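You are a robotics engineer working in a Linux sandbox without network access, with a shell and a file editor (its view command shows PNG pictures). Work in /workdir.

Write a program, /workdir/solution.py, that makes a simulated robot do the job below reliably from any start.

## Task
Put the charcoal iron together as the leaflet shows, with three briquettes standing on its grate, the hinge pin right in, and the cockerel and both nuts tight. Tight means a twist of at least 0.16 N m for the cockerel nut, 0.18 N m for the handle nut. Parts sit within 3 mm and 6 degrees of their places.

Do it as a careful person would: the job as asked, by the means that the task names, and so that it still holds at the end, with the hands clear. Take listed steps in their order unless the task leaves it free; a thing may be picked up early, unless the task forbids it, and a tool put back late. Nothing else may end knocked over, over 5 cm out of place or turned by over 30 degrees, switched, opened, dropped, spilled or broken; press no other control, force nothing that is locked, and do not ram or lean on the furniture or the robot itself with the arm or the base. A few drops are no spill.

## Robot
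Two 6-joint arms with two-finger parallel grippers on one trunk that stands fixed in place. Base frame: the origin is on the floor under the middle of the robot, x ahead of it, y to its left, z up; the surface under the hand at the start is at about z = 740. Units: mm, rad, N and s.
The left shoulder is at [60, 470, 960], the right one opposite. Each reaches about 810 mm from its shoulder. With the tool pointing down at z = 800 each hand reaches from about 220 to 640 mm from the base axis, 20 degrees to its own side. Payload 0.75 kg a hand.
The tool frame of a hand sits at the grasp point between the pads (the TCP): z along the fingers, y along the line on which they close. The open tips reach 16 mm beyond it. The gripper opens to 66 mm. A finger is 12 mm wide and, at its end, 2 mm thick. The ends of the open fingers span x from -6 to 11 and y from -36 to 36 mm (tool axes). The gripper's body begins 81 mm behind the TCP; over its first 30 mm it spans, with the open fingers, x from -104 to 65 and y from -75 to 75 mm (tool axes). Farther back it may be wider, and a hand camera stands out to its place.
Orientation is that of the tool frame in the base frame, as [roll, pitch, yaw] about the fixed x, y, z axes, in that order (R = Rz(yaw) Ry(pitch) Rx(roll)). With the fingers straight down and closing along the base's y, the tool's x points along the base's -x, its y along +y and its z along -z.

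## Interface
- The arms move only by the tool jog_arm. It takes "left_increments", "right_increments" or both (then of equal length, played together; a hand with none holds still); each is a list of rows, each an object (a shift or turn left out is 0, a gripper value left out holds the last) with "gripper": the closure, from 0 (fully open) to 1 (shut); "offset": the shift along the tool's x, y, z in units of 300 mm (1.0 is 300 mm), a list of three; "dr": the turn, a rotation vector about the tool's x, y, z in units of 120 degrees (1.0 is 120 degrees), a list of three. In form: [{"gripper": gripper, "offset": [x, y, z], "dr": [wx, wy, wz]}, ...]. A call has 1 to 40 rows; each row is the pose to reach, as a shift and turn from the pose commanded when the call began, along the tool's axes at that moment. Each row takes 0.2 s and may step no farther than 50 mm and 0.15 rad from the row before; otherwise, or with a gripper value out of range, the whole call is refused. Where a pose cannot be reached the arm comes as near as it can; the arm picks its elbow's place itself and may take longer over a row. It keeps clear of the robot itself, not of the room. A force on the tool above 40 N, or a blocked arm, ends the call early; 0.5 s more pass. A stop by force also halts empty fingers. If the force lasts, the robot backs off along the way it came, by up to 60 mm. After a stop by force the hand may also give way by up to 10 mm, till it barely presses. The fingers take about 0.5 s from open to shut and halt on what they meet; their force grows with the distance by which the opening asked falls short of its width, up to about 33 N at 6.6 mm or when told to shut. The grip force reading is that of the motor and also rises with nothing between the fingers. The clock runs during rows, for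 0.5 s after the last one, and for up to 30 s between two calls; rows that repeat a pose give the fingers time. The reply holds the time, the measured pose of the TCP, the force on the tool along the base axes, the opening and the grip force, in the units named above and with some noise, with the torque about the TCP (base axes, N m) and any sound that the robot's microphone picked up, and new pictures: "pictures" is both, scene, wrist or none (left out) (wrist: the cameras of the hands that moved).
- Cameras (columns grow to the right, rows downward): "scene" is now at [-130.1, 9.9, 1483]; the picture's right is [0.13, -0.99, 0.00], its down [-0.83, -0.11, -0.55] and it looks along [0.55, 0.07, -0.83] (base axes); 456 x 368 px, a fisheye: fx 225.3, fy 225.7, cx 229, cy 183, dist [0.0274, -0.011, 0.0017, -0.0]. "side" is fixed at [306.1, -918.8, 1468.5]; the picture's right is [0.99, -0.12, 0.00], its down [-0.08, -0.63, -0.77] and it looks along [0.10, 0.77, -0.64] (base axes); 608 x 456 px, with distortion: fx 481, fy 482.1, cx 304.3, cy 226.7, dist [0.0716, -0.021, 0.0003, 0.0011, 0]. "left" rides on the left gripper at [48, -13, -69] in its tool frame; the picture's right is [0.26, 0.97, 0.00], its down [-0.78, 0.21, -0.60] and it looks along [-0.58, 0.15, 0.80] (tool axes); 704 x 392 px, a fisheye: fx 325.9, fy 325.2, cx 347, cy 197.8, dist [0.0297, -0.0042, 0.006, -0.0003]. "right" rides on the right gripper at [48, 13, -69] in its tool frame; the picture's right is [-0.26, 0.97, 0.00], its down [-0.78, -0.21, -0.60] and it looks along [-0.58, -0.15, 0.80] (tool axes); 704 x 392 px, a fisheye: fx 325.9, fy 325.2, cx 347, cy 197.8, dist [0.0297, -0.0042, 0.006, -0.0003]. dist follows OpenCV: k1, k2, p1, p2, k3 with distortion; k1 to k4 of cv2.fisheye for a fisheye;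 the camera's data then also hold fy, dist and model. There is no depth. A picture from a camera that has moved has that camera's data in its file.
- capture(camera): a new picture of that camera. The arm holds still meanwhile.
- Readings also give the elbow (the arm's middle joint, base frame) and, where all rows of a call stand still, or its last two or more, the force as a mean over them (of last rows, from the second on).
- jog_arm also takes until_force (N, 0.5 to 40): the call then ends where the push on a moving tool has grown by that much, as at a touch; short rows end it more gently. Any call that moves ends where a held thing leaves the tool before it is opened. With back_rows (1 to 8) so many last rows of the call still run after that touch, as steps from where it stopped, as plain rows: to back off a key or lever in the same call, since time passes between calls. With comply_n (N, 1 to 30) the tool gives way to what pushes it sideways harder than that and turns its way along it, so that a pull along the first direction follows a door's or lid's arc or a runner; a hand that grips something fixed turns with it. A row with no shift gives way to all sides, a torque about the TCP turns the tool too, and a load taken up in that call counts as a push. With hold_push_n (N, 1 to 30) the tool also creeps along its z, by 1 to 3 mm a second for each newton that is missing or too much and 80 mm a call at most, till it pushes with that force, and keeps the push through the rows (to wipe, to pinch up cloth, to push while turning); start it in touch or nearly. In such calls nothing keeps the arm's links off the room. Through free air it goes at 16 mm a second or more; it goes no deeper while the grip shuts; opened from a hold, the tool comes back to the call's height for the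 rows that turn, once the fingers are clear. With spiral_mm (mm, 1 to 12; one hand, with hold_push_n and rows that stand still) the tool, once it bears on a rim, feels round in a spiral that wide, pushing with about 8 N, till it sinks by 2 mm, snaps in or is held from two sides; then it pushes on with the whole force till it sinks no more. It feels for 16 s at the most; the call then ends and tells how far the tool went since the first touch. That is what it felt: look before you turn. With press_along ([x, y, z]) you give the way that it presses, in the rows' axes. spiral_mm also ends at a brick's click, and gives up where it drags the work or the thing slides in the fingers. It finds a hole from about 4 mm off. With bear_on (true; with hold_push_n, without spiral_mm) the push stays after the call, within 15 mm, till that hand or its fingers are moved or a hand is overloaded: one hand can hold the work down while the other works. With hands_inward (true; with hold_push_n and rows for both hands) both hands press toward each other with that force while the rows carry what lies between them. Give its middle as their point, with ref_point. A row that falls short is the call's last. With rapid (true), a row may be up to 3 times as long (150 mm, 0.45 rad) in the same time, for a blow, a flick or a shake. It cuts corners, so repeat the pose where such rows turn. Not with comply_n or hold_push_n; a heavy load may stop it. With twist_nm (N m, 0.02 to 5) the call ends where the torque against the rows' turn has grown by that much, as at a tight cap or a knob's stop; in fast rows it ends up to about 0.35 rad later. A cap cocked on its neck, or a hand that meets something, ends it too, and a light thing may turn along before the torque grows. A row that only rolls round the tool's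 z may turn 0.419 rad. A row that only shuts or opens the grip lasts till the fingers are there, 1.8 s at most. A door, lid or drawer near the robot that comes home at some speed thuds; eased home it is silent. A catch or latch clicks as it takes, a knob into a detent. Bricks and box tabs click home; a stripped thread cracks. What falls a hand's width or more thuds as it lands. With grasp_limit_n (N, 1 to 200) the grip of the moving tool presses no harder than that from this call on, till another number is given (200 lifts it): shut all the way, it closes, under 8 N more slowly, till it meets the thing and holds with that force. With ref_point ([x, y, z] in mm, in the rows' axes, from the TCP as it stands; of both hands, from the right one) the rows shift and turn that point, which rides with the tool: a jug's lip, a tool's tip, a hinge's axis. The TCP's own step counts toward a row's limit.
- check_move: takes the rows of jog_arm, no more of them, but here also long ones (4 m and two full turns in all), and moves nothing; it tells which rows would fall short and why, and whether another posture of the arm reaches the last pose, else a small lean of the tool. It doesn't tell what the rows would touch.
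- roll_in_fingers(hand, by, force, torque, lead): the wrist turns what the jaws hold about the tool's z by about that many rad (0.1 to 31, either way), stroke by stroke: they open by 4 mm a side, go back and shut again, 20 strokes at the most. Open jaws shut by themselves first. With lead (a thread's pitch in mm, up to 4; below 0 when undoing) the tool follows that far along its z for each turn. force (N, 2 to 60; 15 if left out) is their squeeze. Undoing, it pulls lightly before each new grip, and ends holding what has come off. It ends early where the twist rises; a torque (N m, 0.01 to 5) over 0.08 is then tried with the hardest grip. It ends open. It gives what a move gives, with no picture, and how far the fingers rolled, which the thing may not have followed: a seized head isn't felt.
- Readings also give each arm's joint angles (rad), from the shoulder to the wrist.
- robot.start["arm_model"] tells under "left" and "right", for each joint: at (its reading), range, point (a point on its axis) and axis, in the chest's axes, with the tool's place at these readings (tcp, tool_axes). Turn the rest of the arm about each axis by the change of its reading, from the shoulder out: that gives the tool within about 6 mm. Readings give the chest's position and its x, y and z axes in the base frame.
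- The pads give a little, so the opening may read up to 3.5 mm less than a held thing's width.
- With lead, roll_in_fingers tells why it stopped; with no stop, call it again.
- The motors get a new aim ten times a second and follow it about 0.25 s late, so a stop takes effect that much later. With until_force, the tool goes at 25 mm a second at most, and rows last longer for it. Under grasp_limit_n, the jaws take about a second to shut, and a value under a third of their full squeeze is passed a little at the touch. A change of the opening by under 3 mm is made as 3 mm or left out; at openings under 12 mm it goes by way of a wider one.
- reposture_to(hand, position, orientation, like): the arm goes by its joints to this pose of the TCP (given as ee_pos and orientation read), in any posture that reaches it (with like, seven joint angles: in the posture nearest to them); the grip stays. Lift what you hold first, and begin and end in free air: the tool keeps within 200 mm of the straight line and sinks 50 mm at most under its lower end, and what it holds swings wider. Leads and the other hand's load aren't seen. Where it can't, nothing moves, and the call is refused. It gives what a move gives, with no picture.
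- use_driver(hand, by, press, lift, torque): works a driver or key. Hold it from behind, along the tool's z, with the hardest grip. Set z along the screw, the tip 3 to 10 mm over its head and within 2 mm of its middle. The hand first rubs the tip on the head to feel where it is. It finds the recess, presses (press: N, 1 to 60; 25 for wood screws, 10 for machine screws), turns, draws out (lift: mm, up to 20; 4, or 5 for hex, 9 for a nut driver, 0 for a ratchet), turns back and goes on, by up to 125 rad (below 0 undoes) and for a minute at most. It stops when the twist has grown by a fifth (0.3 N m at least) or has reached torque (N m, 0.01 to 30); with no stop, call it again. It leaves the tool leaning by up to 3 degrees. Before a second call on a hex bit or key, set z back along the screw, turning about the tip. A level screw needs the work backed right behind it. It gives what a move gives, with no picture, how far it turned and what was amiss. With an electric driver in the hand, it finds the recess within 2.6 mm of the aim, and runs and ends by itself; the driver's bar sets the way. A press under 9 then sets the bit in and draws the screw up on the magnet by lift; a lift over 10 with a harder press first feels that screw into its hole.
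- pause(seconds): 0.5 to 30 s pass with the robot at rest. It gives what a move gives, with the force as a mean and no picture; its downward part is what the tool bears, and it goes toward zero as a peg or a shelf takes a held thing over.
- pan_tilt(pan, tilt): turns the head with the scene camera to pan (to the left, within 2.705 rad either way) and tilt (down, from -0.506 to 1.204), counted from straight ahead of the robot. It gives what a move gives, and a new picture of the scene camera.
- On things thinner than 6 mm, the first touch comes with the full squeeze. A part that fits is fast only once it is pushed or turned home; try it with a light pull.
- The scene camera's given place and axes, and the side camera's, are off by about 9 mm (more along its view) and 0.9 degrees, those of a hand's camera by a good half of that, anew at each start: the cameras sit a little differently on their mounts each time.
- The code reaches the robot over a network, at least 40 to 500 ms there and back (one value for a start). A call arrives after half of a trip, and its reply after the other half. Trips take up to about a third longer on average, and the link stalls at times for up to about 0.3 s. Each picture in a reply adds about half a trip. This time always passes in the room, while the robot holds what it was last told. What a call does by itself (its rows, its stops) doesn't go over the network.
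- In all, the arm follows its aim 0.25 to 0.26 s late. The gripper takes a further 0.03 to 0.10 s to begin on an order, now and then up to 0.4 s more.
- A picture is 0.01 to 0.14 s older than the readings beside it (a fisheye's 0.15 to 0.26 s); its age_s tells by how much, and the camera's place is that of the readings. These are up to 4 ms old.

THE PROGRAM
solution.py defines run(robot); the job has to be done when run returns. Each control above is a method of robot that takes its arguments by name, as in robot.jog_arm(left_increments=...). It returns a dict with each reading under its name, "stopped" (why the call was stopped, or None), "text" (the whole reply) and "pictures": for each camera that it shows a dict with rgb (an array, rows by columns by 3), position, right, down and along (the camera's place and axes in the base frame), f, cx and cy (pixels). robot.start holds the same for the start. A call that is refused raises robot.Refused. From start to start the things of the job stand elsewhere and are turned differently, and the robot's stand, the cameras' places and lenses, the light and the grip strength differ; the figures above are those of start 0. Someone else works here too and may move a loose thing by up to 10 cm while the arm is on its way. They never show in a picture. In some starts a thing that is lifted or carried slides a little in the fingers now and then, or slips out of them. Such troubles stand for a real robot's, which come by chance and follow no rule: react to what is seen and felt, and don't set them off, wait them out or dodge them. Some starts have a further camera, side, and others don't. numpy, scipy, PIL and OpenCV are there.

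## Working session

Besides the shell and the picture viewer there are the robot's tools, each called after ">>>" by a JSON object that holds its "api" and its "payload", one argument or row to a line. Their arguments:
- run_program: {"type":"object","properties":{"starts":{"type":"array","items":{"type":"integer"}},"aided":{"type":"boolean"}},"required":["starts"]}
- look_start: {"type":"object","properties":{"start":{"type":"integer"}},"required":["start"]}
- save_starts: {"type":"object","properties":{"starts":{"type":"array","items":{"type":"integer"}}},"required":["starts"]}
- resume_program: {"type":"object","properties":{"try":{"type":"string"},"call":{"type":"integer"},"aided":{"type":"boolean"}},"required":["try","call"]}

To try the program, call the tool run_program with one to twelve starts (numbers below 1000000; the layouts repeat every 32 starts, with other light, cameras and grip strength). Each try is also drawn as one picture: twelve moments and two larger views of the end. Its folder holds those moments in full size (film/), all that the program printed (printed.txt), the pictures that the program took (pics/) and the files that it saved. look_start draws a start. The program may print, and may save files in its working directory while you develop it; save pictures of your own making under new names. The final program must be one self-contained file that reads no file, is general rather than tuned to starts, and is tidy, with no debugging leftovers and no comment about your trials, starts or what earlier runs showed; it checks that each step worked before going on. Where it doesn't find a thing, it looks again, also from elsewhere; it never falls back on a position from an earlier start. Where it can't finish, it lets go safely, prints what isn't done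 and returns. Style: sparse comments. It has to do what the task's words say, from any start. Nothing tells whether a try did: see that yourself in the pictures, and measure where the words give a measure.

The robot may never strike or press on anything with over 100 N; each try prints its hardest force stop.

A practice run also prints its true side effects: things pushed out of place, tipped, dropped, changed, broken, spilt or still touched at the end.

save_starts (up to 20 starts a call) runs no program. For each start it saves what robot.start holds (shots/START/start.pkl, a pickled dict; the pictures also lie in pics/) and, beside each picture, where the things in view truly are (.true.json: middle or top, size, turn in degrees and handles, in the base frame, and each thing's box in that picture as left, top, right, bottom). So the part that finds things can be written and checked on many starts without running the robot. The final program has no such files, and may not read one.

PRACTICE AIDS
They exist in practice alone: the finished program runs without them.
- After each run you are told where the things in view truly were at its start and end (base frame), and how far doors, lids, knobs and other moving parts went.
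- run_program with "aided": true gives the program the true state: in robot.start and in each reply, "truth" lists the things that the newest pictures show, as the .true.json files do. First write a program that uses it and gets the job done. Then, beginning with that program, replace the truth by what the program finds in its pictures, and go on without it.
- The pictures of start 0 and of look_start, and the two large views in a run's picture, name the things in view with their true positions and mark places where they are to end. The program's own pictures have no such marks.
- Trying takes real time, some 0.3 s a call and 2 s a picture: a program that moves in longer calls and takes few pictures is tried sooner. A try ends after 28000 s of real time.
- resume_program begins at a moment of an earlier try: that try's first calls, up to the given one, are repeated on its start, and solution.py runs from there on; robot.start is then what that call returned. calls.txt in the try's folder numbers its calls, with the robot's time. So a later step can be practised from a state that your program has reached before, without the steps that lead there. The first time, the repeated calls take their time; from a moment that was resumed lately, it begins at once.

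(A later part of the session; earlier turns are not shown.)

View /workdir/v/a.png

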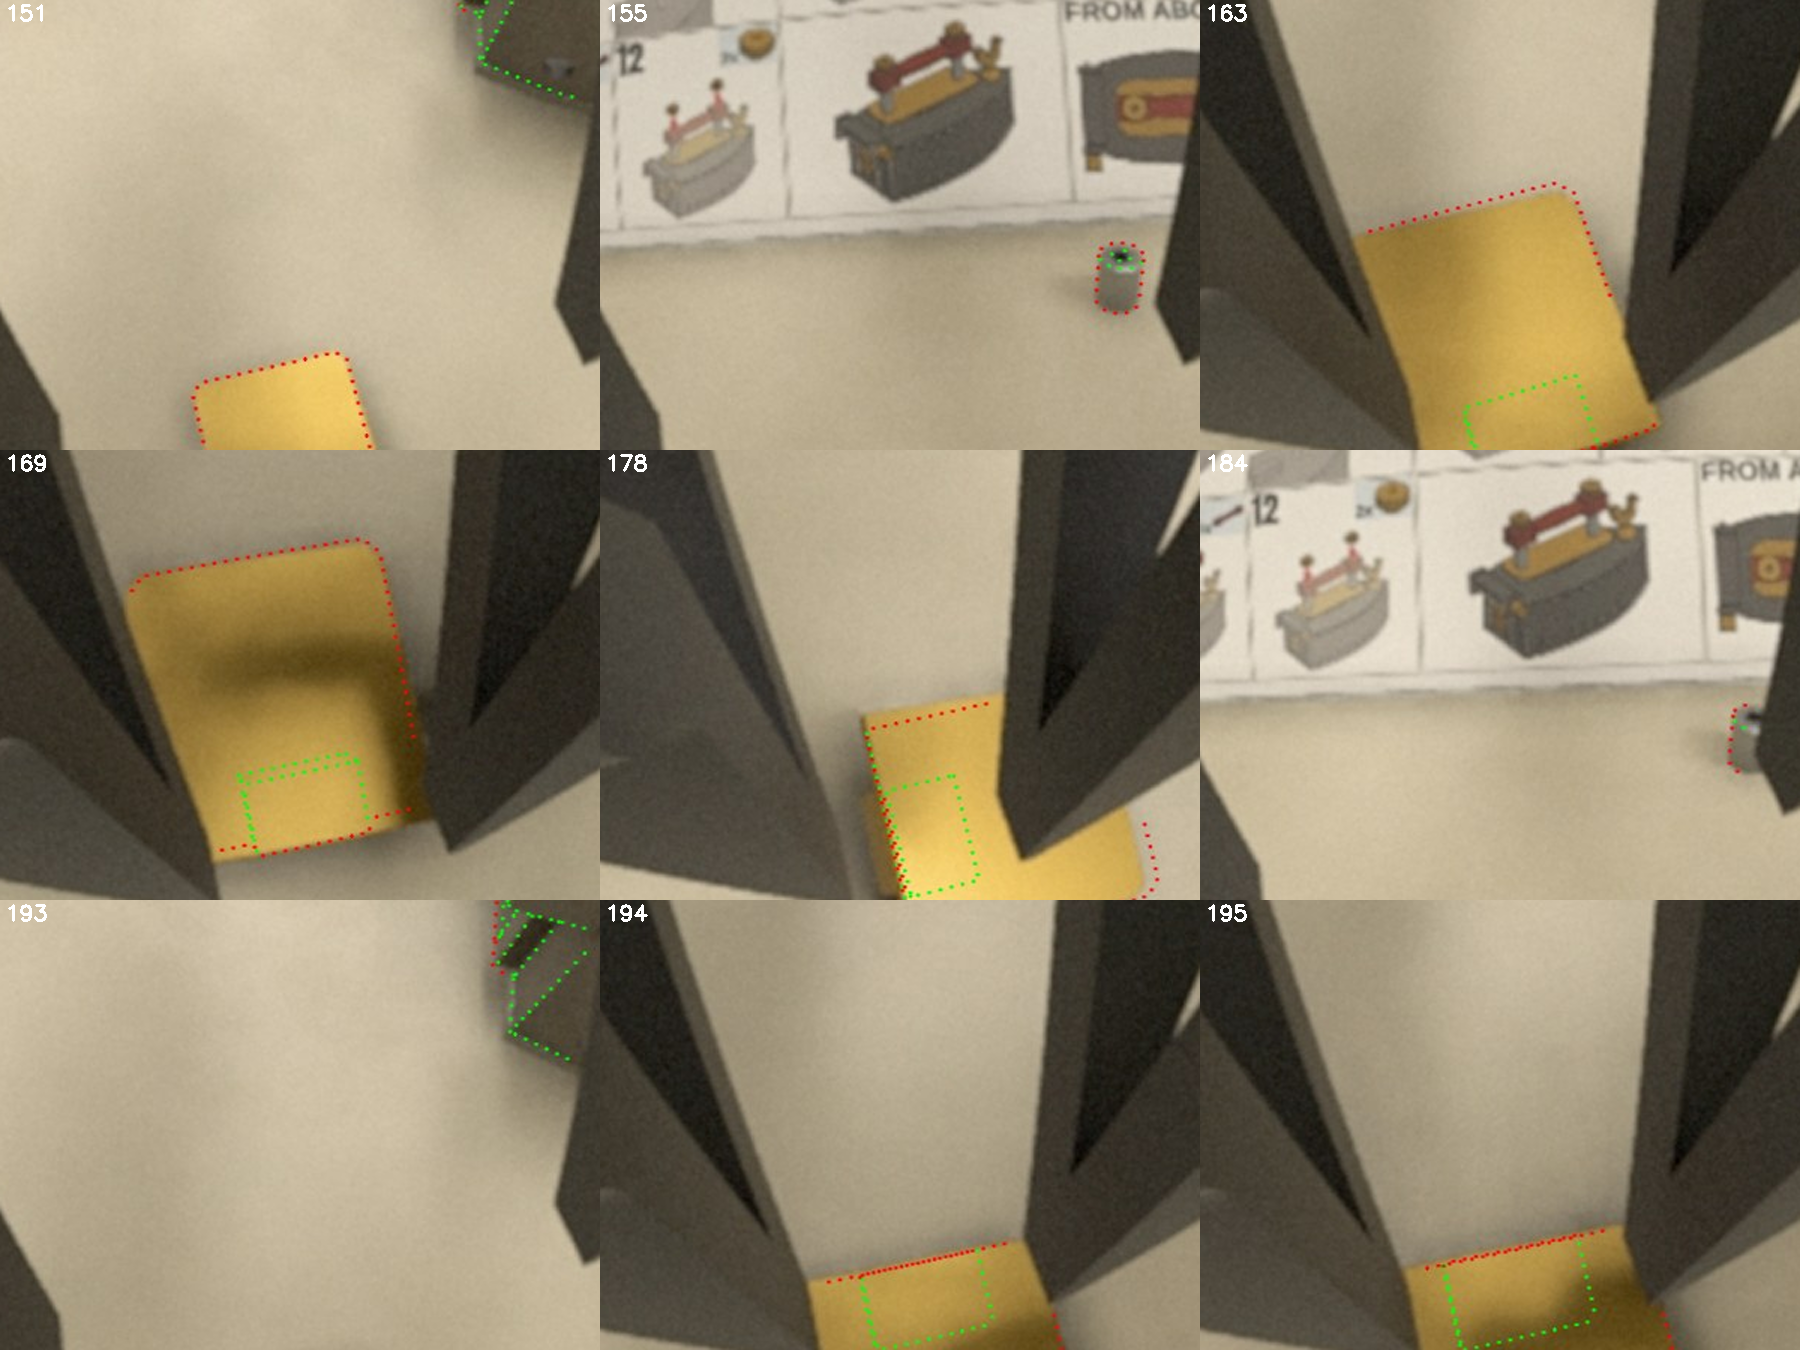

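```bash
cd /workdir; head -c 900 runs/038_start214/calls.txt; echo; ls runs/038_start214/pics | head -5; cat runs/038_start214/pics/$(ls runs/038_start214/pics | grep json | sed -n 12p) | head -c 600; echo; cat mk.sh ed.py; cat devtail.py; cat dry.py
```

```text
1 0.9 s reposture_to
2 4.0 s jog_arm
3 4.9 s reposture_to
4 9.1 s jog_arm
5 14.5 s jog_arm
6 16.1 s jog_arm
7 21.0 s jog_arm
8 24.7 s jog_arm
9 29.4 s jog_arm
10 34.0 s jog_arm
11 37.9 s jog_arm
12 43.2 s jog_arm
13 48.3 s jog_arm
14 51.1 s jog_arm
15 54.0 s jog_arm
16 59.4 s jog_arm
17 60.9 s jog_arm
18 65.9 s jog_arm
19 69.8 s jog_arm
20 75.3 s jog_arm
21 78.5 s jog_arm
22 82.0 s jog_arm
23 117.2 s jog_arm
24 122.3 s jog_arm
25 123.7 s jog_arm
26 128.8 s jog_arm
27 134.1 s jog_arm
28 137.1 s jog_arm
29 139.5 s jog_arm
30 141.2 s jog_arm
31 143.1 s jog_arm
32 144.4 s jog_arm
33 145.5 s jog_arm
34 147.9 s jog_arm
35 153.7 s jog_arm
36 158.8 s jog_arm
37 162.0 s jog_arm
38 164.1 s jog_arm
39 165.5 s jog_arm
40 167.0 s jog_arm
41 168.3 s jog_arm
42 169.4 s jog_arm
43 171.2 s jog_arm
44 173.5 s jog_arm
45 183.2 s jog_arm
46 187.6 s jog_arm
47 190.0 s jog_arm
48 191.8 s jog_arm
49 193.7 s jo
000_left.json
000_left.png
000_right.json
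000_right.png
000_scene.json
{"position": [379.2, -424.1, 1076.4], "right": [0.2002, 0.967, -0.1575], "down": [0.9791, -0.2033, -0.0037], "along": [-0.0355, -0.1535, -0.9875], "f": 325.9, "cx": 347.0, "cy": 197.8, "fy": 325.2, "dist": [0.0297, -0.0042, 0.006, -0.0003], "model": "fisheye", "age_s": 0.21}
#!/bin/bash
cd /workdir; cat src/*.py devtail.py > solution.py; echo "STOP_AT,STOP_HELD=${1:-99},${2:-0}" >> solution.py; python3 -c "
exec(open('solution.py').read())" && echo built
def sub(f,a,b,n=1):
    f=f if '.' in f else [x for x in __import__('glob').glob('/workdir/src/*.py') if x.split('/')[-1][0]==f][0]
    s=open(f).read();assert s.count(a)>=1,(f,a);open(f,'w').write(s.replace(a,b) if n==0 else s.replace(a,b,n))
def cut(f,a,b,new):
    f=f if '.' in f else [x for x in __import__('glob').glob('/workdir/src/*.py') if x.split('/')[-1][0]==f][0]
    s=open(f).read();i=s.index(a);j=s.index(b,i+1) if b else len(s);open(f,'w').write(s[:i]+new+s[j:])


# ---- dev only
import pickle,os,time,glob,json,traceback
cv2.setNumThreads(1)
np.set_printoptions(linewidth=200,suppress=True,precision=1)
class Recorder:
    def __init__(s,robot,n=0):
        s.robot=robot;s.start=robot.start;s.Refused=robot.Refused;s.n=n;s.log=[];s.keep('start',{},robot.start)
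    def keep(s,name,kw,r):
        s.last=r;r=dict(r);r['pictures']={k:{a:b for a,b in p.items() if a!='rgb'} for k,p in r.get('pictures',{}).items()}
        s.log.append(dict(n=s.n,name=name,kw=kw,reply=r))
    def __getattr__(s,name):
        def f(**kw):
            s.n+=1;r=getattr(s.robot,name)(**kw);s.keep(name,kw,r);return r
        return f
    def save(s): pickle.dump(s.log,open('log.pkl','wb'))
KINDS=[k for f in FAMILIES for k in f]+[STAND,LEAFLET]
GRIPID={id(g):(k.name,i) for k in KINDS for i,g in enumerate(k.grips)}
class Pk(pickle.Pickler):
    def persistent_id(s,o):
        if isinstance(o,Kind): return 'K',o.name
        if isinstance(o,Step): return 'T',STEPS.index(o)
        if isinstance(o,type) and issubclass(o,Exception): return 'N',''
        if isinstance(o,Shape): return next(('S',k.name) for k in KINDS if k.shape is o)
        if isinstance(o,(View,Recorder)): return 'N',''
        if isinstance(o,Grip) and id(o) in GRIPID: return 'G',GRIPID[id(o)]
        if isinstance(o,type) and o.__name__ in('Job','Arm','Thing','Grip','Fitting'): return 'C',o.__name__
class Unpk(pickle.Unpickler):
    def persistent_load(s,p):
        K={k.name:k for k in KINDS}
        return STEPS[p[1]] if p[0]=='T' else K[p[1]] if p[0]=='K' else K[p[1]].shape if p[0]=='S' else K[p[1][0]].grips[min(p[1][1],len(K[p[1][0]].grips)-1)] if p[0]=='G' else globals()[p[1]] if p[0]=='C' else None
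def draw(w,v,z=1.,g=.7):
    im=cv2.resize((255*(v.rgb/255.)**g).astype(np.uint8)[...,::-1],None,fx=z,fy=z,interpolation=cv2.INTER_CUBIC);b=inv(w.camera(v))
    for t in w.things:
        if t.kind in FIXED or norm(carry(b,t.centre))>330: continue
        T=b@t.pose;e=(v.whole if t.parent is v.arm else v).edges_of(t.shape,T,[(o.shape,b@o.pose) for o in w.things if o is not t],pitch=5);uv=v.project(carry(T,e.P))
        for (x,y),r in zip((uv+.5)*z-.5,e.rim): cv2.circle(im,(int(x*16),int(y*16)),10,((0,0,255) if r else (0,255,0)) if t in v.seen else (255,0,0),-1,16,4)
    return im[::-1,::-1].copy()
def fmt(a):
    if isinstance(a,Arm): return f"{a.name[0]} gap{a.gap:.1f} F{a.force.round()}"
    if isinstance(a,Thing): return a.kind.name+str(a.centre.round())
    if isinstance(a,Grip): return f"w{a.width}"
    if isinstance(a,(float,np.floating)): return f"{a:.1f}"
    return str(a)
def say(*a):
    print(f"{R.n} {R.last['time']:.0f}s",*[fmt(x) for x in a],file=LOG,flush=True)
def ckname(r): return f"{r['time']:.0f}_{r['left_ee_pos'][0]:.0f}_{r['right_ee_pos'][0]:.0f}"
class Stop(Exception): pass
def TRACE(w,what,*a):
    if what=='step':
        for arm in w.arms: arm.reply=dict(arm.reply,pictures={})
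        w.call=R.n;w.sig=np.r_[R.last['time'],R.last['left_ee_pos'],R.last['right_ee_pos']]
        os.makedirs('ck',exist_ok=True);Pk(open(f'ck/{R.n}.pkl','wb')).dump(w);np.save(f'ck/{R.n}.npy',w.sig)
        say('== CK',len(w.fitted),f'cpu{time.process_time():.0f}')
        if len(w.fitted)>=STOP_AT and w.surveyed: raise Stop
        if STOP_HELD and len(w.fitted)>=STOP_AT-1 and any(a.held and a.held.grip.final for a in w.arms): raise Stop
    elif what=='look':
        v,wanted,seen=a;os.makedirs('dbg',exist_ok=True)
        cv2.imwrite(f'dbg/{R.n:04d}.jpg',draw(w,v,1.5),[cv2.IMWRITE_JPEG_QUALITY,88])
        ts=list(wanted)+[t for t in [v.arm.held] if t and t not in wanted]
        say('look',v.arm.name[0],*[f"{t.kind.name}:{v.seen[t].score:.2f}/{v.seen[t].share:.2f}{v.seen[t].error[:3]}{v.seen[t].error[3:]/DEG}" if t in v.seen else t.kind.name+':-' for t in ts])
    elif what=='watch':
        f=a[0];d=inv(f.base.pose@f.place(f.step.entry+6.5)@inv(f.same)@f.step.tip)@f.thing.pose@inv(f.same)@f.step.tip;d=untwist(d);say('watch',d[:3],d[3:]/DEG)
    elif what=='leap':
        if a[1]: say('leap',a[0],a[1],f'score{a[2].score:.2f} n{a[2].count:.0f} share{a[2].share:.2f}',a[2].good)
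    elif what=='identify': say('identify missing',[k.name for k in w.missing()])
    elif what=='plan': say('plan',a[0],' '.join(f"{l.arm.name[0]}{angle((l.pose@l.grip.T)[:3,2],-Z):.0f}@{carry(l.pose,a[0].shape.centre)[:2].round()}" for l in a[1]) if a[1] else 'NONE')
    elif what=='drags':
        at=lambda T:f"{carry(T,FOOTING)[:2].round()}{heading(T[:,0]):.0f}"
        say('drags',at(a[0].pose),*[f"{d.arm.name[0]}{d.grip.T[:2,3].round()}n{len(d.path)}->{at(d.path[-1])}c{int(d.crowd).bit_count()}" for d in a[1]])
    elif what=='dragged':
        at=lambda T:f"{carry(T,FOOTING)[:2].round()}{heading(T[:,0]):.0f}"
        say('dragged',at(a[0].pose),'hand',at(a[2]),'plan',at(a[1].path[-1]))
    elif what=='drag': say(what,a[0],a[0].miss(),untwist(inv(forward(a[0].side,a[0].goal))@a[0].pose)[3:]/DEG,a[0].reply['stopped'])
    elif what=='seated': say(what,a[0],a[1][:3],a[1][3:]/DEG,f'score{a[2].score:.2f} n{a[2].count:.0f} share{a[2].share:.2f}')
    else: say(what,*a)
_print=print
def print(*a,**k):
    if 'file' in k: return _print(*a,**k)
    _print(f"{R.n} {R.last['time']:.0f}s",*a);say('!!',*a)
def run(robot):
    global R,LOG
    LOG=open('trace.txt','w');R=Recorder(robot);job=None
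    if robot.start['time']>5:
        r=robot.start;sig=np.r_[r['time'],r['left_ee_pos'],r['right_ee_pos']]
        fs=sorted(glob.glob('/workdir/runs/*/ck/*.npy'),key=os.path.getmtime)[::-1]
        f=min(fs,key=lambda f:norm((np.load(f)-sig)*([.02]+[1]*6)).round(1));_print('resume',f[14:],norm(np.load(f)-sig).round(1))
        job=Unpk(open(f[:-3]+'pkl','rb')).load();R.n=job.call;job.setbacks=Trouble,robot.Refused;job.screens=[];[(t.__dict__.setdefault('fumbles',0),t.__dict__.setdefault('pads',t.grip and inv(t.local)@t.grip.pads)) for t in job.things]
        for a in job.arms: a.robot=R;a.take(dict(r,pictures={}));a.drag=DRAG.copy() if '016_' in f else a.drag;a.sag=a.sag*('016_' not in f)
    try:
        job=job or Job(R);done=job.work();job.retire();_print('FINISHED' if done else 'GAVE UP')
    except Stop: pass
    except Exception: say(traceback.format_exc());_print(traceback.format_exc()[-400:])
    finally: R.save();_print('fitted',len(job.fitted),'calls',R.n,'t',R.last['time'],'cpu',round(time.process_time()))
# dry run of the planning with perfect sensing: python3 dry.py layouts [seed]
exec(open('/workdir/lib.py').read())
rng=np.random.default_rng(int(sys.argv[2]) if len(sys.argv)>2 else 0)
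def elbow(side,T):
    a=inverse(side,T)[0]/DEG;return carry(frame(shoulder(side))@turn(Z,side*a[0])@turn(Y,a[1]),[59.55,0,300])
class Fake:
    class Refused(Exception): pass
    def __init__(s,start): s.start=start;s.T={h:rpose(start,h) for h in('left','right')};s.gap={'left':66,'right':66};s.t=0;s.n=0;s.pics=0
    def reply(s):
        r=dict(stopped=None,text='',pictures={},time=s.t);s.n+=1
        for h,T in s.T.items(): r.update({h+'_ee_pos':T[:3,3],h+'_orientation':Rotation.from_matrix(T[:3,:3]).as_euler('xyz'),h+'_finger_gap':s.gap[h],h+'_wrist_force':[0,0,0],h+'_elbow':elbow(1 if h=='right' else -1,T),h+'_ft_torque':[0,0,0]})
        return r
    def jog_arm(s,pictures='none',**k):
        h='left' if 'left_increments' in k else 'right';rows=k[h+'_increments'];assert len(rows)<=40
        M=twist(np.array([np.r_[np.array(r.get('offset',[0,0,0]))*300,np.array(r.get('dr',[0,0,0]))*120*DEG] for r in rows]))
        d=untwist(inv(np.concatenate([[np.eye(4)],M[:-1]]))@M)
        roll=abs(d[:,:5]).max()<1e-6
        if norm(d[:,:3],axis=1).max()>50 or norm(d[:,3:],axis=1).max()>(.419 if roll else .15): raise s.Refused('row too long')
        T=s.T[h]@M;sl=inverse(1 if h=='right' else -1,T)[1]
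        if sl.min()<-.03 and s.n>3: print('   LIMIT',h,sl.min().round(2),STEPS[len(w.fitted)].kind.name)
        s.T[h]=T[-1];s.t+=.2*len(rows)+.8;s.pics+=pictures!='none'
        if 'gripper' in rows[-1]: s.gap[h]=66*(1-rows[-1]['gripper'])
        return s.reply()
    def reposture_to(s,hand,position,orientation,like):
        s.T[hand]=frame(position,Rotation.from_euler('xyz',orientation).as_matrix());return s.reply()
Arm.lags=lambda s,q:(0*np.asarray(q),0*np.asarray(q))
Arm.tune=lambda s:None
class Quit(Exception): pass
SLIP=float(os.environ.get('SLIP',0))
class Dry(Job):
    def recover(s):
        super().recover();s.nt=getattr(s,'nt',0)+1
        if s.nt>2+CNT['slip']*3: raise Quit
    def first_survey(s): s.come_in()
    def take(s,t,link):
        super().take(t,link)
        if rng.random()<SLIP:
            k=t.kind;arm=link.arm;c=t.centre[:2];far=rng.random()*.7*(rng.random()<.5);c=c+far*(s.body().centre[:2]-c)+rng.normal(0,30,2)
            rests=[r for r in k.rests+k.tumbles*(k is NUT)+k.tumbles[1:]*2*(k is HANDLE) if carry(r[0],k.shape.corners)[:,2].min()<1]
            if k is COCKEREL: rests=rests[1:]
            rest=rests[rng.integers(len(rests))][0]
            for i in range(300):
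                T=shift(*(c+rng.normal(0,i*.7,2)),TABLE)@turn(Z,rng.uniform(0,360))@rest
                on=s.ground(k,carry(T,k.shape.centre)[:2])[0];T=shift(z=on-TABLE)@T
                if pick(s.inland,cell_of(carry(T,k.shape.centre)[None]))[0]>.05 and min(separation(k.shape,(shift(z=1)@T)[None],5,o.shape,o.pose)[0] for o in s.things if o is not t)>.5: break
            arm.held=None;t.parent=None;t.local=T;s.fallen.add(k);arm.grip(20);CNT['slip']+=1
            raise Trouble(f'SLIP {k.name} {t.centre.round()} {T[2,:3].round(1)}')
    def look(s,arm,*a,**k): s.last_view=copy.copy(VIEWS[arm.name]);s.last_view.seen=dict.fromkeys(s.things);return True
    def sight(s,fit,only=True): return 1
    def close(s,arm,kind,grip): arm.grip(0);arm.gap=arm.robot.gap[arm.name]=grip.width
    def bear(s,arm,aim,*a): s.glide(arm,aim,4);return 0
    def set_on_stud(s,fit): pass
    def start_thread(s,fit): s.glide(fit.arm,fit.aim(4));s.screw(fit,2*WIND)
    def tighten(s,fit): s.attach(fit);fit.tight=True;fit.arm.grip(30);s.rise(fit.arm,40)
    def gauge(s,*a): return 0
    def match(s,*a,**k): pass
    def snap(s,arm):
        v=copy.copy(VIEWS[arm.name]);v.arm=arm;return v
    def spot(s,view,t):
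        if t.parent in s.arms: CNT['watch']+=1;T=view.arm.pose;WL.append((t.kind.name[:3],round(s.visible(view,T,t)),round(s.room(view.arm,T[None],OPEN)[0])))
        return True
    def lose(s,t): assert t.parent is None;LOG.append('lost')
    def rake(s,t):
        a=s.arms[1];super().rake(t);LOG.append('RAKE');i=unit((shoulder(1)-t.centre)*[1,1,0]);d=wrap(2*(heading(i)-heading(t.pose[:,0])))/2
        t.local=frame(t.centre+20*i)@turn(Z,np.sign(d)*min(abs(d),35))@frame(-t.centre)@t.local
    def drag(s,body,move):
        super().drag(body,move);body.local=body.local@frame(FOOTING)@shift(*rng.normal(0,4,2))@turn(Z,rng.normal(0,3))@frame(-FOOTING)
        if s.lidded() is None: pass
def TRACE(w,what,*a):
    if what=='plan': LOG.append(f"{a[0].kind.name[:5]}:"+(' '.join(f"{l.arm.name[0]}{angle((l.pose@l.grip.T)[:3,2],-Z):.0f}" for l in a[1]) if a[1] else 'NONE'))
    if what=='dragged': LOG.append('D%d,%d,%d'%(*carry(a[0].pose,FOOTING)[:2],heading(a[0].pose[:,0])));CNT['drag']+=1
    if what=='bear': pass
_sd=Hands.set_down
def sd(s,thing,link): CNT['put '+thing.kind.name]+=1;_sd(s,thing,link)
Hands.set_down=sd
def build(st):
    start=pickle.load(open(f'/workdir/shots/{st}/start.pkl','rb'));w=Dry(Fake(start));w.gone=WL;WL.clear()
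    for a in w.arms: VIEWS[a.name]=w.open_view(a)
    K={v:k for k in KINDS for n,v in TN.items() if k.name==n};K.update({'parts board':BOARD,'shield rest':STAND})
    tr={}
    for f in glob.glob(f'/workdir/shots/{st}/pics/*.true.json'):
        j=json.load(open(f));j=j if isinstance(j,list) else j.get('things',j)
    for x in TR[st]:
        k=K.get(x['name'])
        if k is None: continue
        c=np.array(x['centre']);yaw=x['yaw'];lying=x['tilt']>45
        if k is PIN:
            R=turn(Z,yaw+90)@turn(Y,90);w.add(BOARD,shift(*c[:2],TABLE)@turn(Z,yaw+90)@shift(-41,70),0,0)
        elif k is SHUTTER: R=turn(Z,yaw+180)
        elif k is COCKEREL: R=turn(Z,yaw+177)@turn(X,rng.choice([-1,1])*x['tilt'])
        elif lying: R=turn(Z,yaw)@turn(X,90)
        else: R=turn(Z,yaw+30*(k is BRIQUETTE))
        if k is SHIELD: w.add(STAND,shift(*c[:2],TABLE)@turn(Z,yaw),0,0)
        P=carry(R,k.shape.corners);mid=(P.min(0)+P.max(0))/2 if k is COCKEREL and lying else carry(R,k.shape.centre)
        T=frame(np.r_[c[:2]-mid[:2],(x['foot_top_z'][0] if k is not COCKEREL else 740+8*(c[2]>755 and lying) if lying else x['foot_top_z'][0])-P[:,2].min()])@R
        w.add(k,T,0,0)
    for k in [k for f in FAMILIES for k in f]:
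        while len(w.all(k))<k.count:
            free=[t for t in w.all(BOARD)];pass
            t=w.add(k,shift(500,-400,TABLE),0,0);sp=w.spots(t)[0];t.local=sp[rng.choice(np.flatnonzero((sp[:,1,3]<-400)&(sp[:,0,3]>450)))]
    P=np.concatenate([carry(t.pose,t.shape.corners) for t in w.things]);front=min(P[:,0].min()-10,290);left=min(max(P[:,1].max()+15,545,w.all(COVER)[0].centre[1]+300),755);w.arms[0].low=LOW if left>630 else STOOPED;right=min(left-1285,P[:,1].min()-15)
    x,y,_=GRID.transpose(2,0,1);w.inland=np.uint8(np.clip(np.min([x-front,y-right,left-y],0),0,255));w.bounds=np.array([(0,right-20,TABLE),(900,left+20,2000)])
    far=max(carry(t.pose,t.shape.corners)[:,0].max() for t in w.things if abs(t.centre[1])<230)
    w.add(LEAFLET,shift(max(far+25,690),0,TABLE),0,0)
    return w
_p=print
def print(*a,**k):
    if a[0]=='Trying again:': LOG.append('!!'+str(a[1]))
    else: _p(*a,**k)
VIEWS={};WL=[];FRONT={};PINYAW=SHYAW=0
if __name__=='__main__':
  for st in map(int,sys.argv[1].split(',')):
    LOG=[];CNT=Counter();t0=time.time();w=build(st)
    r=w.arms[0].robot
    try: ok=w.work()
    except Quit: ok=False
    if not ok:
        w.setbacks=None
        for a in w.arms: a.robot=None
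        w.pending=None;w.failures=Counter();dump(w,f'dw/{st}.pkl')
    print(st,'OK' if ok else f'FAIL at {len(w.fitted)}',f'sim{r.t:.0f} calls{r.n} cpu{time.time()-t0:.0f}',dict(CNT),w.gone or '',flush=True)
    if not ok or len(sys.argv)>3: print('   ',' | '.join(LOG))
```

```bash
cd /workdir; grep -E "NONE" runs/*/trace.txt | cut -c1-120 | tail -30; cat dry_all.txt | cut -c1-200 | head -40
```

```text
runs/030_start148/trace.txt:622 1504s plan short sleeve[580.   4. 801.] NONE
runs/030_start148/trace.txt:679 1643s plan shield[ 664. -158.  759.] NONE
runs/030_start148/trace.txt:688 1673s plan shield[ 652. -168.  759.] NONE
runs/030_start148/trace.txt:702 1711s plan shield[ 550. -125.  744.] NONE
runs/030_start148/trace.txt:702 1711s plan shield[ 550. -125.  744.] NONE
runs/030_start148/trace.txt:702 1711s plan shield[ 550. -125.  744.] NONE
runs/030_start148/trace.txt:702 1711s plan shield[ 550. -125.  744.] NONE
runs/030_start148/trace.txt:702 1711s plan shield[ 550. -125.  744.] NONE
runs/030_start148/trace.txt:702 1711s plan shield[ 550. -125.  744.] NONE
runs/031_start1/trace.txt:131 431s plan handle[378. -79. 752.] NONE
runs/031_start1/trace.txt:131 431s plan handle[378. -79. 752.] NONE
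runs/031_start1/trace.txt:131 431s plan handle[378. -79. 752.] NONE
runs/031_start3/trace.txt:86 300s plan shield[515. -93. 792.] NONE
runs/031_start3/trace.txt:96 320s plan shield[ 486. -510.  799.] NONE
runs/031_start3/trace.txt:105 337s plan shield[ 547. -360.  798.] NONE
runs/031_start3/trace.txt:131 410s plan handle[354. 198. 752.] NONE
runs/031_start3/trace.txt:131 410s plan handle[354. 198. 752.] NONE
runs/031_start3/trace.txt:131 410s plan handle[354. 198. 752.] NONE
runs/031_start3/trace.txt:169 571s plan nut[ 511. -378.  751.] NONE
runs/032_start166/trace.txt:556 1314s plan shield[ 650. -244.  759.] NONE
runs/032_start166/trace.txt:557 1320s plan shield[ 650. -244.  759.] NONE
runs/032_start172/trace.txt:620 1461s plan shield[ 637. -246.  759.] NONE
runs/032_start172/trace.txt:621 1468s plan shield[ 637. -246.  759.] NONE
runs/032_start190/trace.txt:449 1110s plan cockerel[520. -31. 802.] NONE
runs/032_start190/trace.txt:449 1110s plan cockerel[520. -31. 802.] NONE
runs/034_start200/trace.txt:450 1290s plan cockerel[ 315. -362.  753.] NONE
runs/036_start208/trace.txt:384 945s plan cockerel[ 433. -482.  804.] NONE
runs/036_start208/trace.txt:384 945s plan cockerel[ 433. -482.  804.] NONE
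runs/038_start209/trace.txt:69 264s plan shutter[ 608. -173.  746.] NONE
runs/038_start209/trace.txt:72 283s plan shutter[ 608. -174.  746.] NONE
0 OK sim1268 calls557 cpu66 {'put grate': 1, 'put lid': 1, 'put short sleeve': 2, 'drag': 5, 'put shutter': 1, 'put briquette': 1, 'put handle': 1, 'watch': 1, 'put cockerel': 2} [('hin', 192, 39)]
   LIMIT left -0.03 cockerel
1 OK sim1296 calls563 cpu57 {'put handle': 2, 'put lid': 1, 'drag': 6, 'put shutter': 1, 'put briquette': 1, 'put long sleeve': 1, 'put cockerel': 2} 
2 OK sim1240 calls535 cpu126 {'put lid': 1, 'put handle': 2, 'drag': 4, 'put shutter': 1, 'put briquette': 1, 'put short sleeve': 1, 'watch': 1, 'put cockerel': 2} [('hin', 192, 35)]
3 OK sim1418 calls585 cpu82 {'put handle': 1, 'drag': 3, 'put long sleeve': 3, 'watch': 1, 'put cockerel': 3, 'put short sleeve': 2, 'put nut': 2} [('hin', 152, 36)]
4 OK sim1197 calls517 cpu65 {'put short sleeve': 2, 'put handle': 1, 'put lid': 1, 'drag': 5, 'put briquette': 1, 'watch': 1, 'put cockerel': 1} [('hin', 200, 39)]
5 OK sim1188 calls508 cpu41 {'put handle': 1, 'drag': 3, 'put shutter': 1, 'put briquette': 3, 'watch': 1, 'put cockerel': 1, 'put nut': 1} [('hin', 208, 35)]
7 OK sim1124 calls481 cpu42 {'put handle': 1, 'drag': 3, 'put shutter': 1, 'put briquette': 1, 'put long sleeve': 1, 'watch': 1, 'put cockerel': 1} [('hin', 184, 38)]
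8 OK sim1323 calls573 cpu53 {'put shutter': 2, 'put handle': 1, 'drag': 3, 'put briquette': 1, 'put short sleeve': 3, 'put long sleeve': 1, 'watch': 1, 'put cockerel': 2, 'put nut': 1} [('hin', 160, 3
9 OK sim1284 calls553 cpu52 {'put lid': 1, 'drag': 4, 'put shutter': 2, 'put briquette': 1, 'put handle': 1, 'put short sleeve': 1, 'put cockerel': 2, 'put long sleeve': 1} 
10 OK sim1245 calls547 cpu65 {'put handle': 2, 'put shutter': 1, 'put lid': 1, 'drag': 4, 'put briquette': 1, 'put long sleeve': 2, 'watch': 1, 'put cockerel': 2} [('hin', 168, 37)]
11 OK sim1186 calls499 cpu45 {'put short sleeve': 1, 'drag': 4, 'watch': 1, 'put cockerel': 2, 'put long sleeve': 1, 'put nut': 1} [('hin', 192, 41)]
13 OK sim1400 calls602 cpu48 {'put lid': 1, 'put handle': 1, 'drag': 3, 'put shutter': 1, 'put briquette': 2, 'put short sleeve': 2, 'watch': 1, 'put cockerel': 3, 'put long sleeve': 1, 'put nut': 2} 
14 OK sim1441 calls604 cpu55 {'put short sleeve': 4, 'put long sleeve': 1, 'drag': 3, 'put briquette': 1, 'watch': 1, 'put cockerel': 3, 'put handle': 1, 'put nut': 2} [('hin', 200, 36)]
15 OK sim1246 calls520 cpu38 {'put handle': 1, 'drag': 5, 'put briquette': 1, 'watch': 1, 'put cockerel': 1, 'put long sleeve': 1, 'put nut': 1} [('hin', 200, 47)]
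16 OK sim1152 calls501 cpu45 {'put grate': 1, 'put lid': 1, 'put handle': 1, 'drag': 4, 'put briquette': 2, 'watch': 1, 'put cockerel': 1} [('hin', 200, 37)]
   LIMIT left -0.03 nut
17 OK sim1335 calls565 cpu78 {'put handle': 1, 'drag': 8, 'put shutter': 1, 'put briquette': 1, 'watch': 1, 'put cockerel': 1, 'put long sleeve': 1, 'put nut': 1} [('hin', 200, 45)]
18 OK sim1200 calls519 cpu43 {'put lid': 1, 'put handle': 2, 'drag': 4, 'put briquette': 2, 'put cockerel': 2} 
19 OK sim1159 calls503 cpu38 {'put lid': 1, 'drag': 6, 'put shutter': 1, 'watch': 1, 'put cockerel': 2, 'put handle': 1} [('hin', 152, 58)]
21 OK sim1191 calls504 cpu44 {'put short sleeve': 1, 'put handle': 1, 'put lid': 1, 'drag': 3, 'put briquette': 2, 'watch': 1, 'put cockerel': 1} [('hin', 200, 43)]
   LIMIT left -0.03 cockerel
22 OK sim1469 calls631 cpu63 {'put handle': 1, 'put short sleeve': 3, 'put lid': 1, 'drag': 5, 'put shutter': 1, 'put briquette': 1, 'watch': 1, 'put cockerel': 2, 'put long sleeve': 4} [('hin', 208, 
23 OK sim1221 calls522 cpu48 {'put briquette': 2, 'put lid': 1, 'put handle': 1, 'drag': 4, 'put short sleeve': 1, 'put cockerel': 1, 'put nut': 1} 
24 OK sim1321 calls559 cpu48 {'put lid': 1, 'drag': 5, 'put shutter': 1, 'put briquette': 2, 'put short sleeve': 2, 'watch': 1, 'put cockerel': 1, 'put handle': 1} [('hin', 136, 65)]
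25 OK sim1243 calls546 cpu65 {'put grate': 1, 'put lid': 1, 'put short sleeve': 2, 'drag': 4, 'put briquette': 2, 'put handle': 1, 'watch': 1, 'put cockerel': 2} [('hin', 184, 43)]
26 OK sim1413 calls601 cpu53 {'put long sleeve': 1, 'put lid': 1, 'put handle': 1, 'drag': 5, 'put shutter': 1, 'put briquette': 2, 'watch': 1, 'put cockerel': 2, 'put short sleeve': 1, 'put nut': 2} 
27 OK sim1365 calls570 cpu49 {'put handle': 1, 'put short sleeve': 1, 'put shutter': 1, 'drag': 3, 'put briquette': 1, 'put long sleeve': 2, 'watch': 1, 'put cockerel': 2, 'put nut': 2} [('hin', 208, 
28 OK sim1235 calls533 cpu45 {'put handle': 2, 'put lid': 1, 'drag': 5, 'put briquette': 2, 'watch': 1, 'put cockerel': 2} [('hin', 176, 35)]
29 OK sim1126 calls492 cpu44 {'put handle': 1, 'drag': 5, 'put briquette': 1, 'put short sleeve': 1, 'watch': 1, 'put cockerel': 2} [('hin', 208, 41)]
31 OK sim1183 calls517 cpu49 {'put lid': 1, 'drag': 6, 'put briquette': 2, 'put handle': 1, 'put long sleeve': 1, 'watch': 1, 'put cockerel': 1} [('hin', 176, 40)]
```

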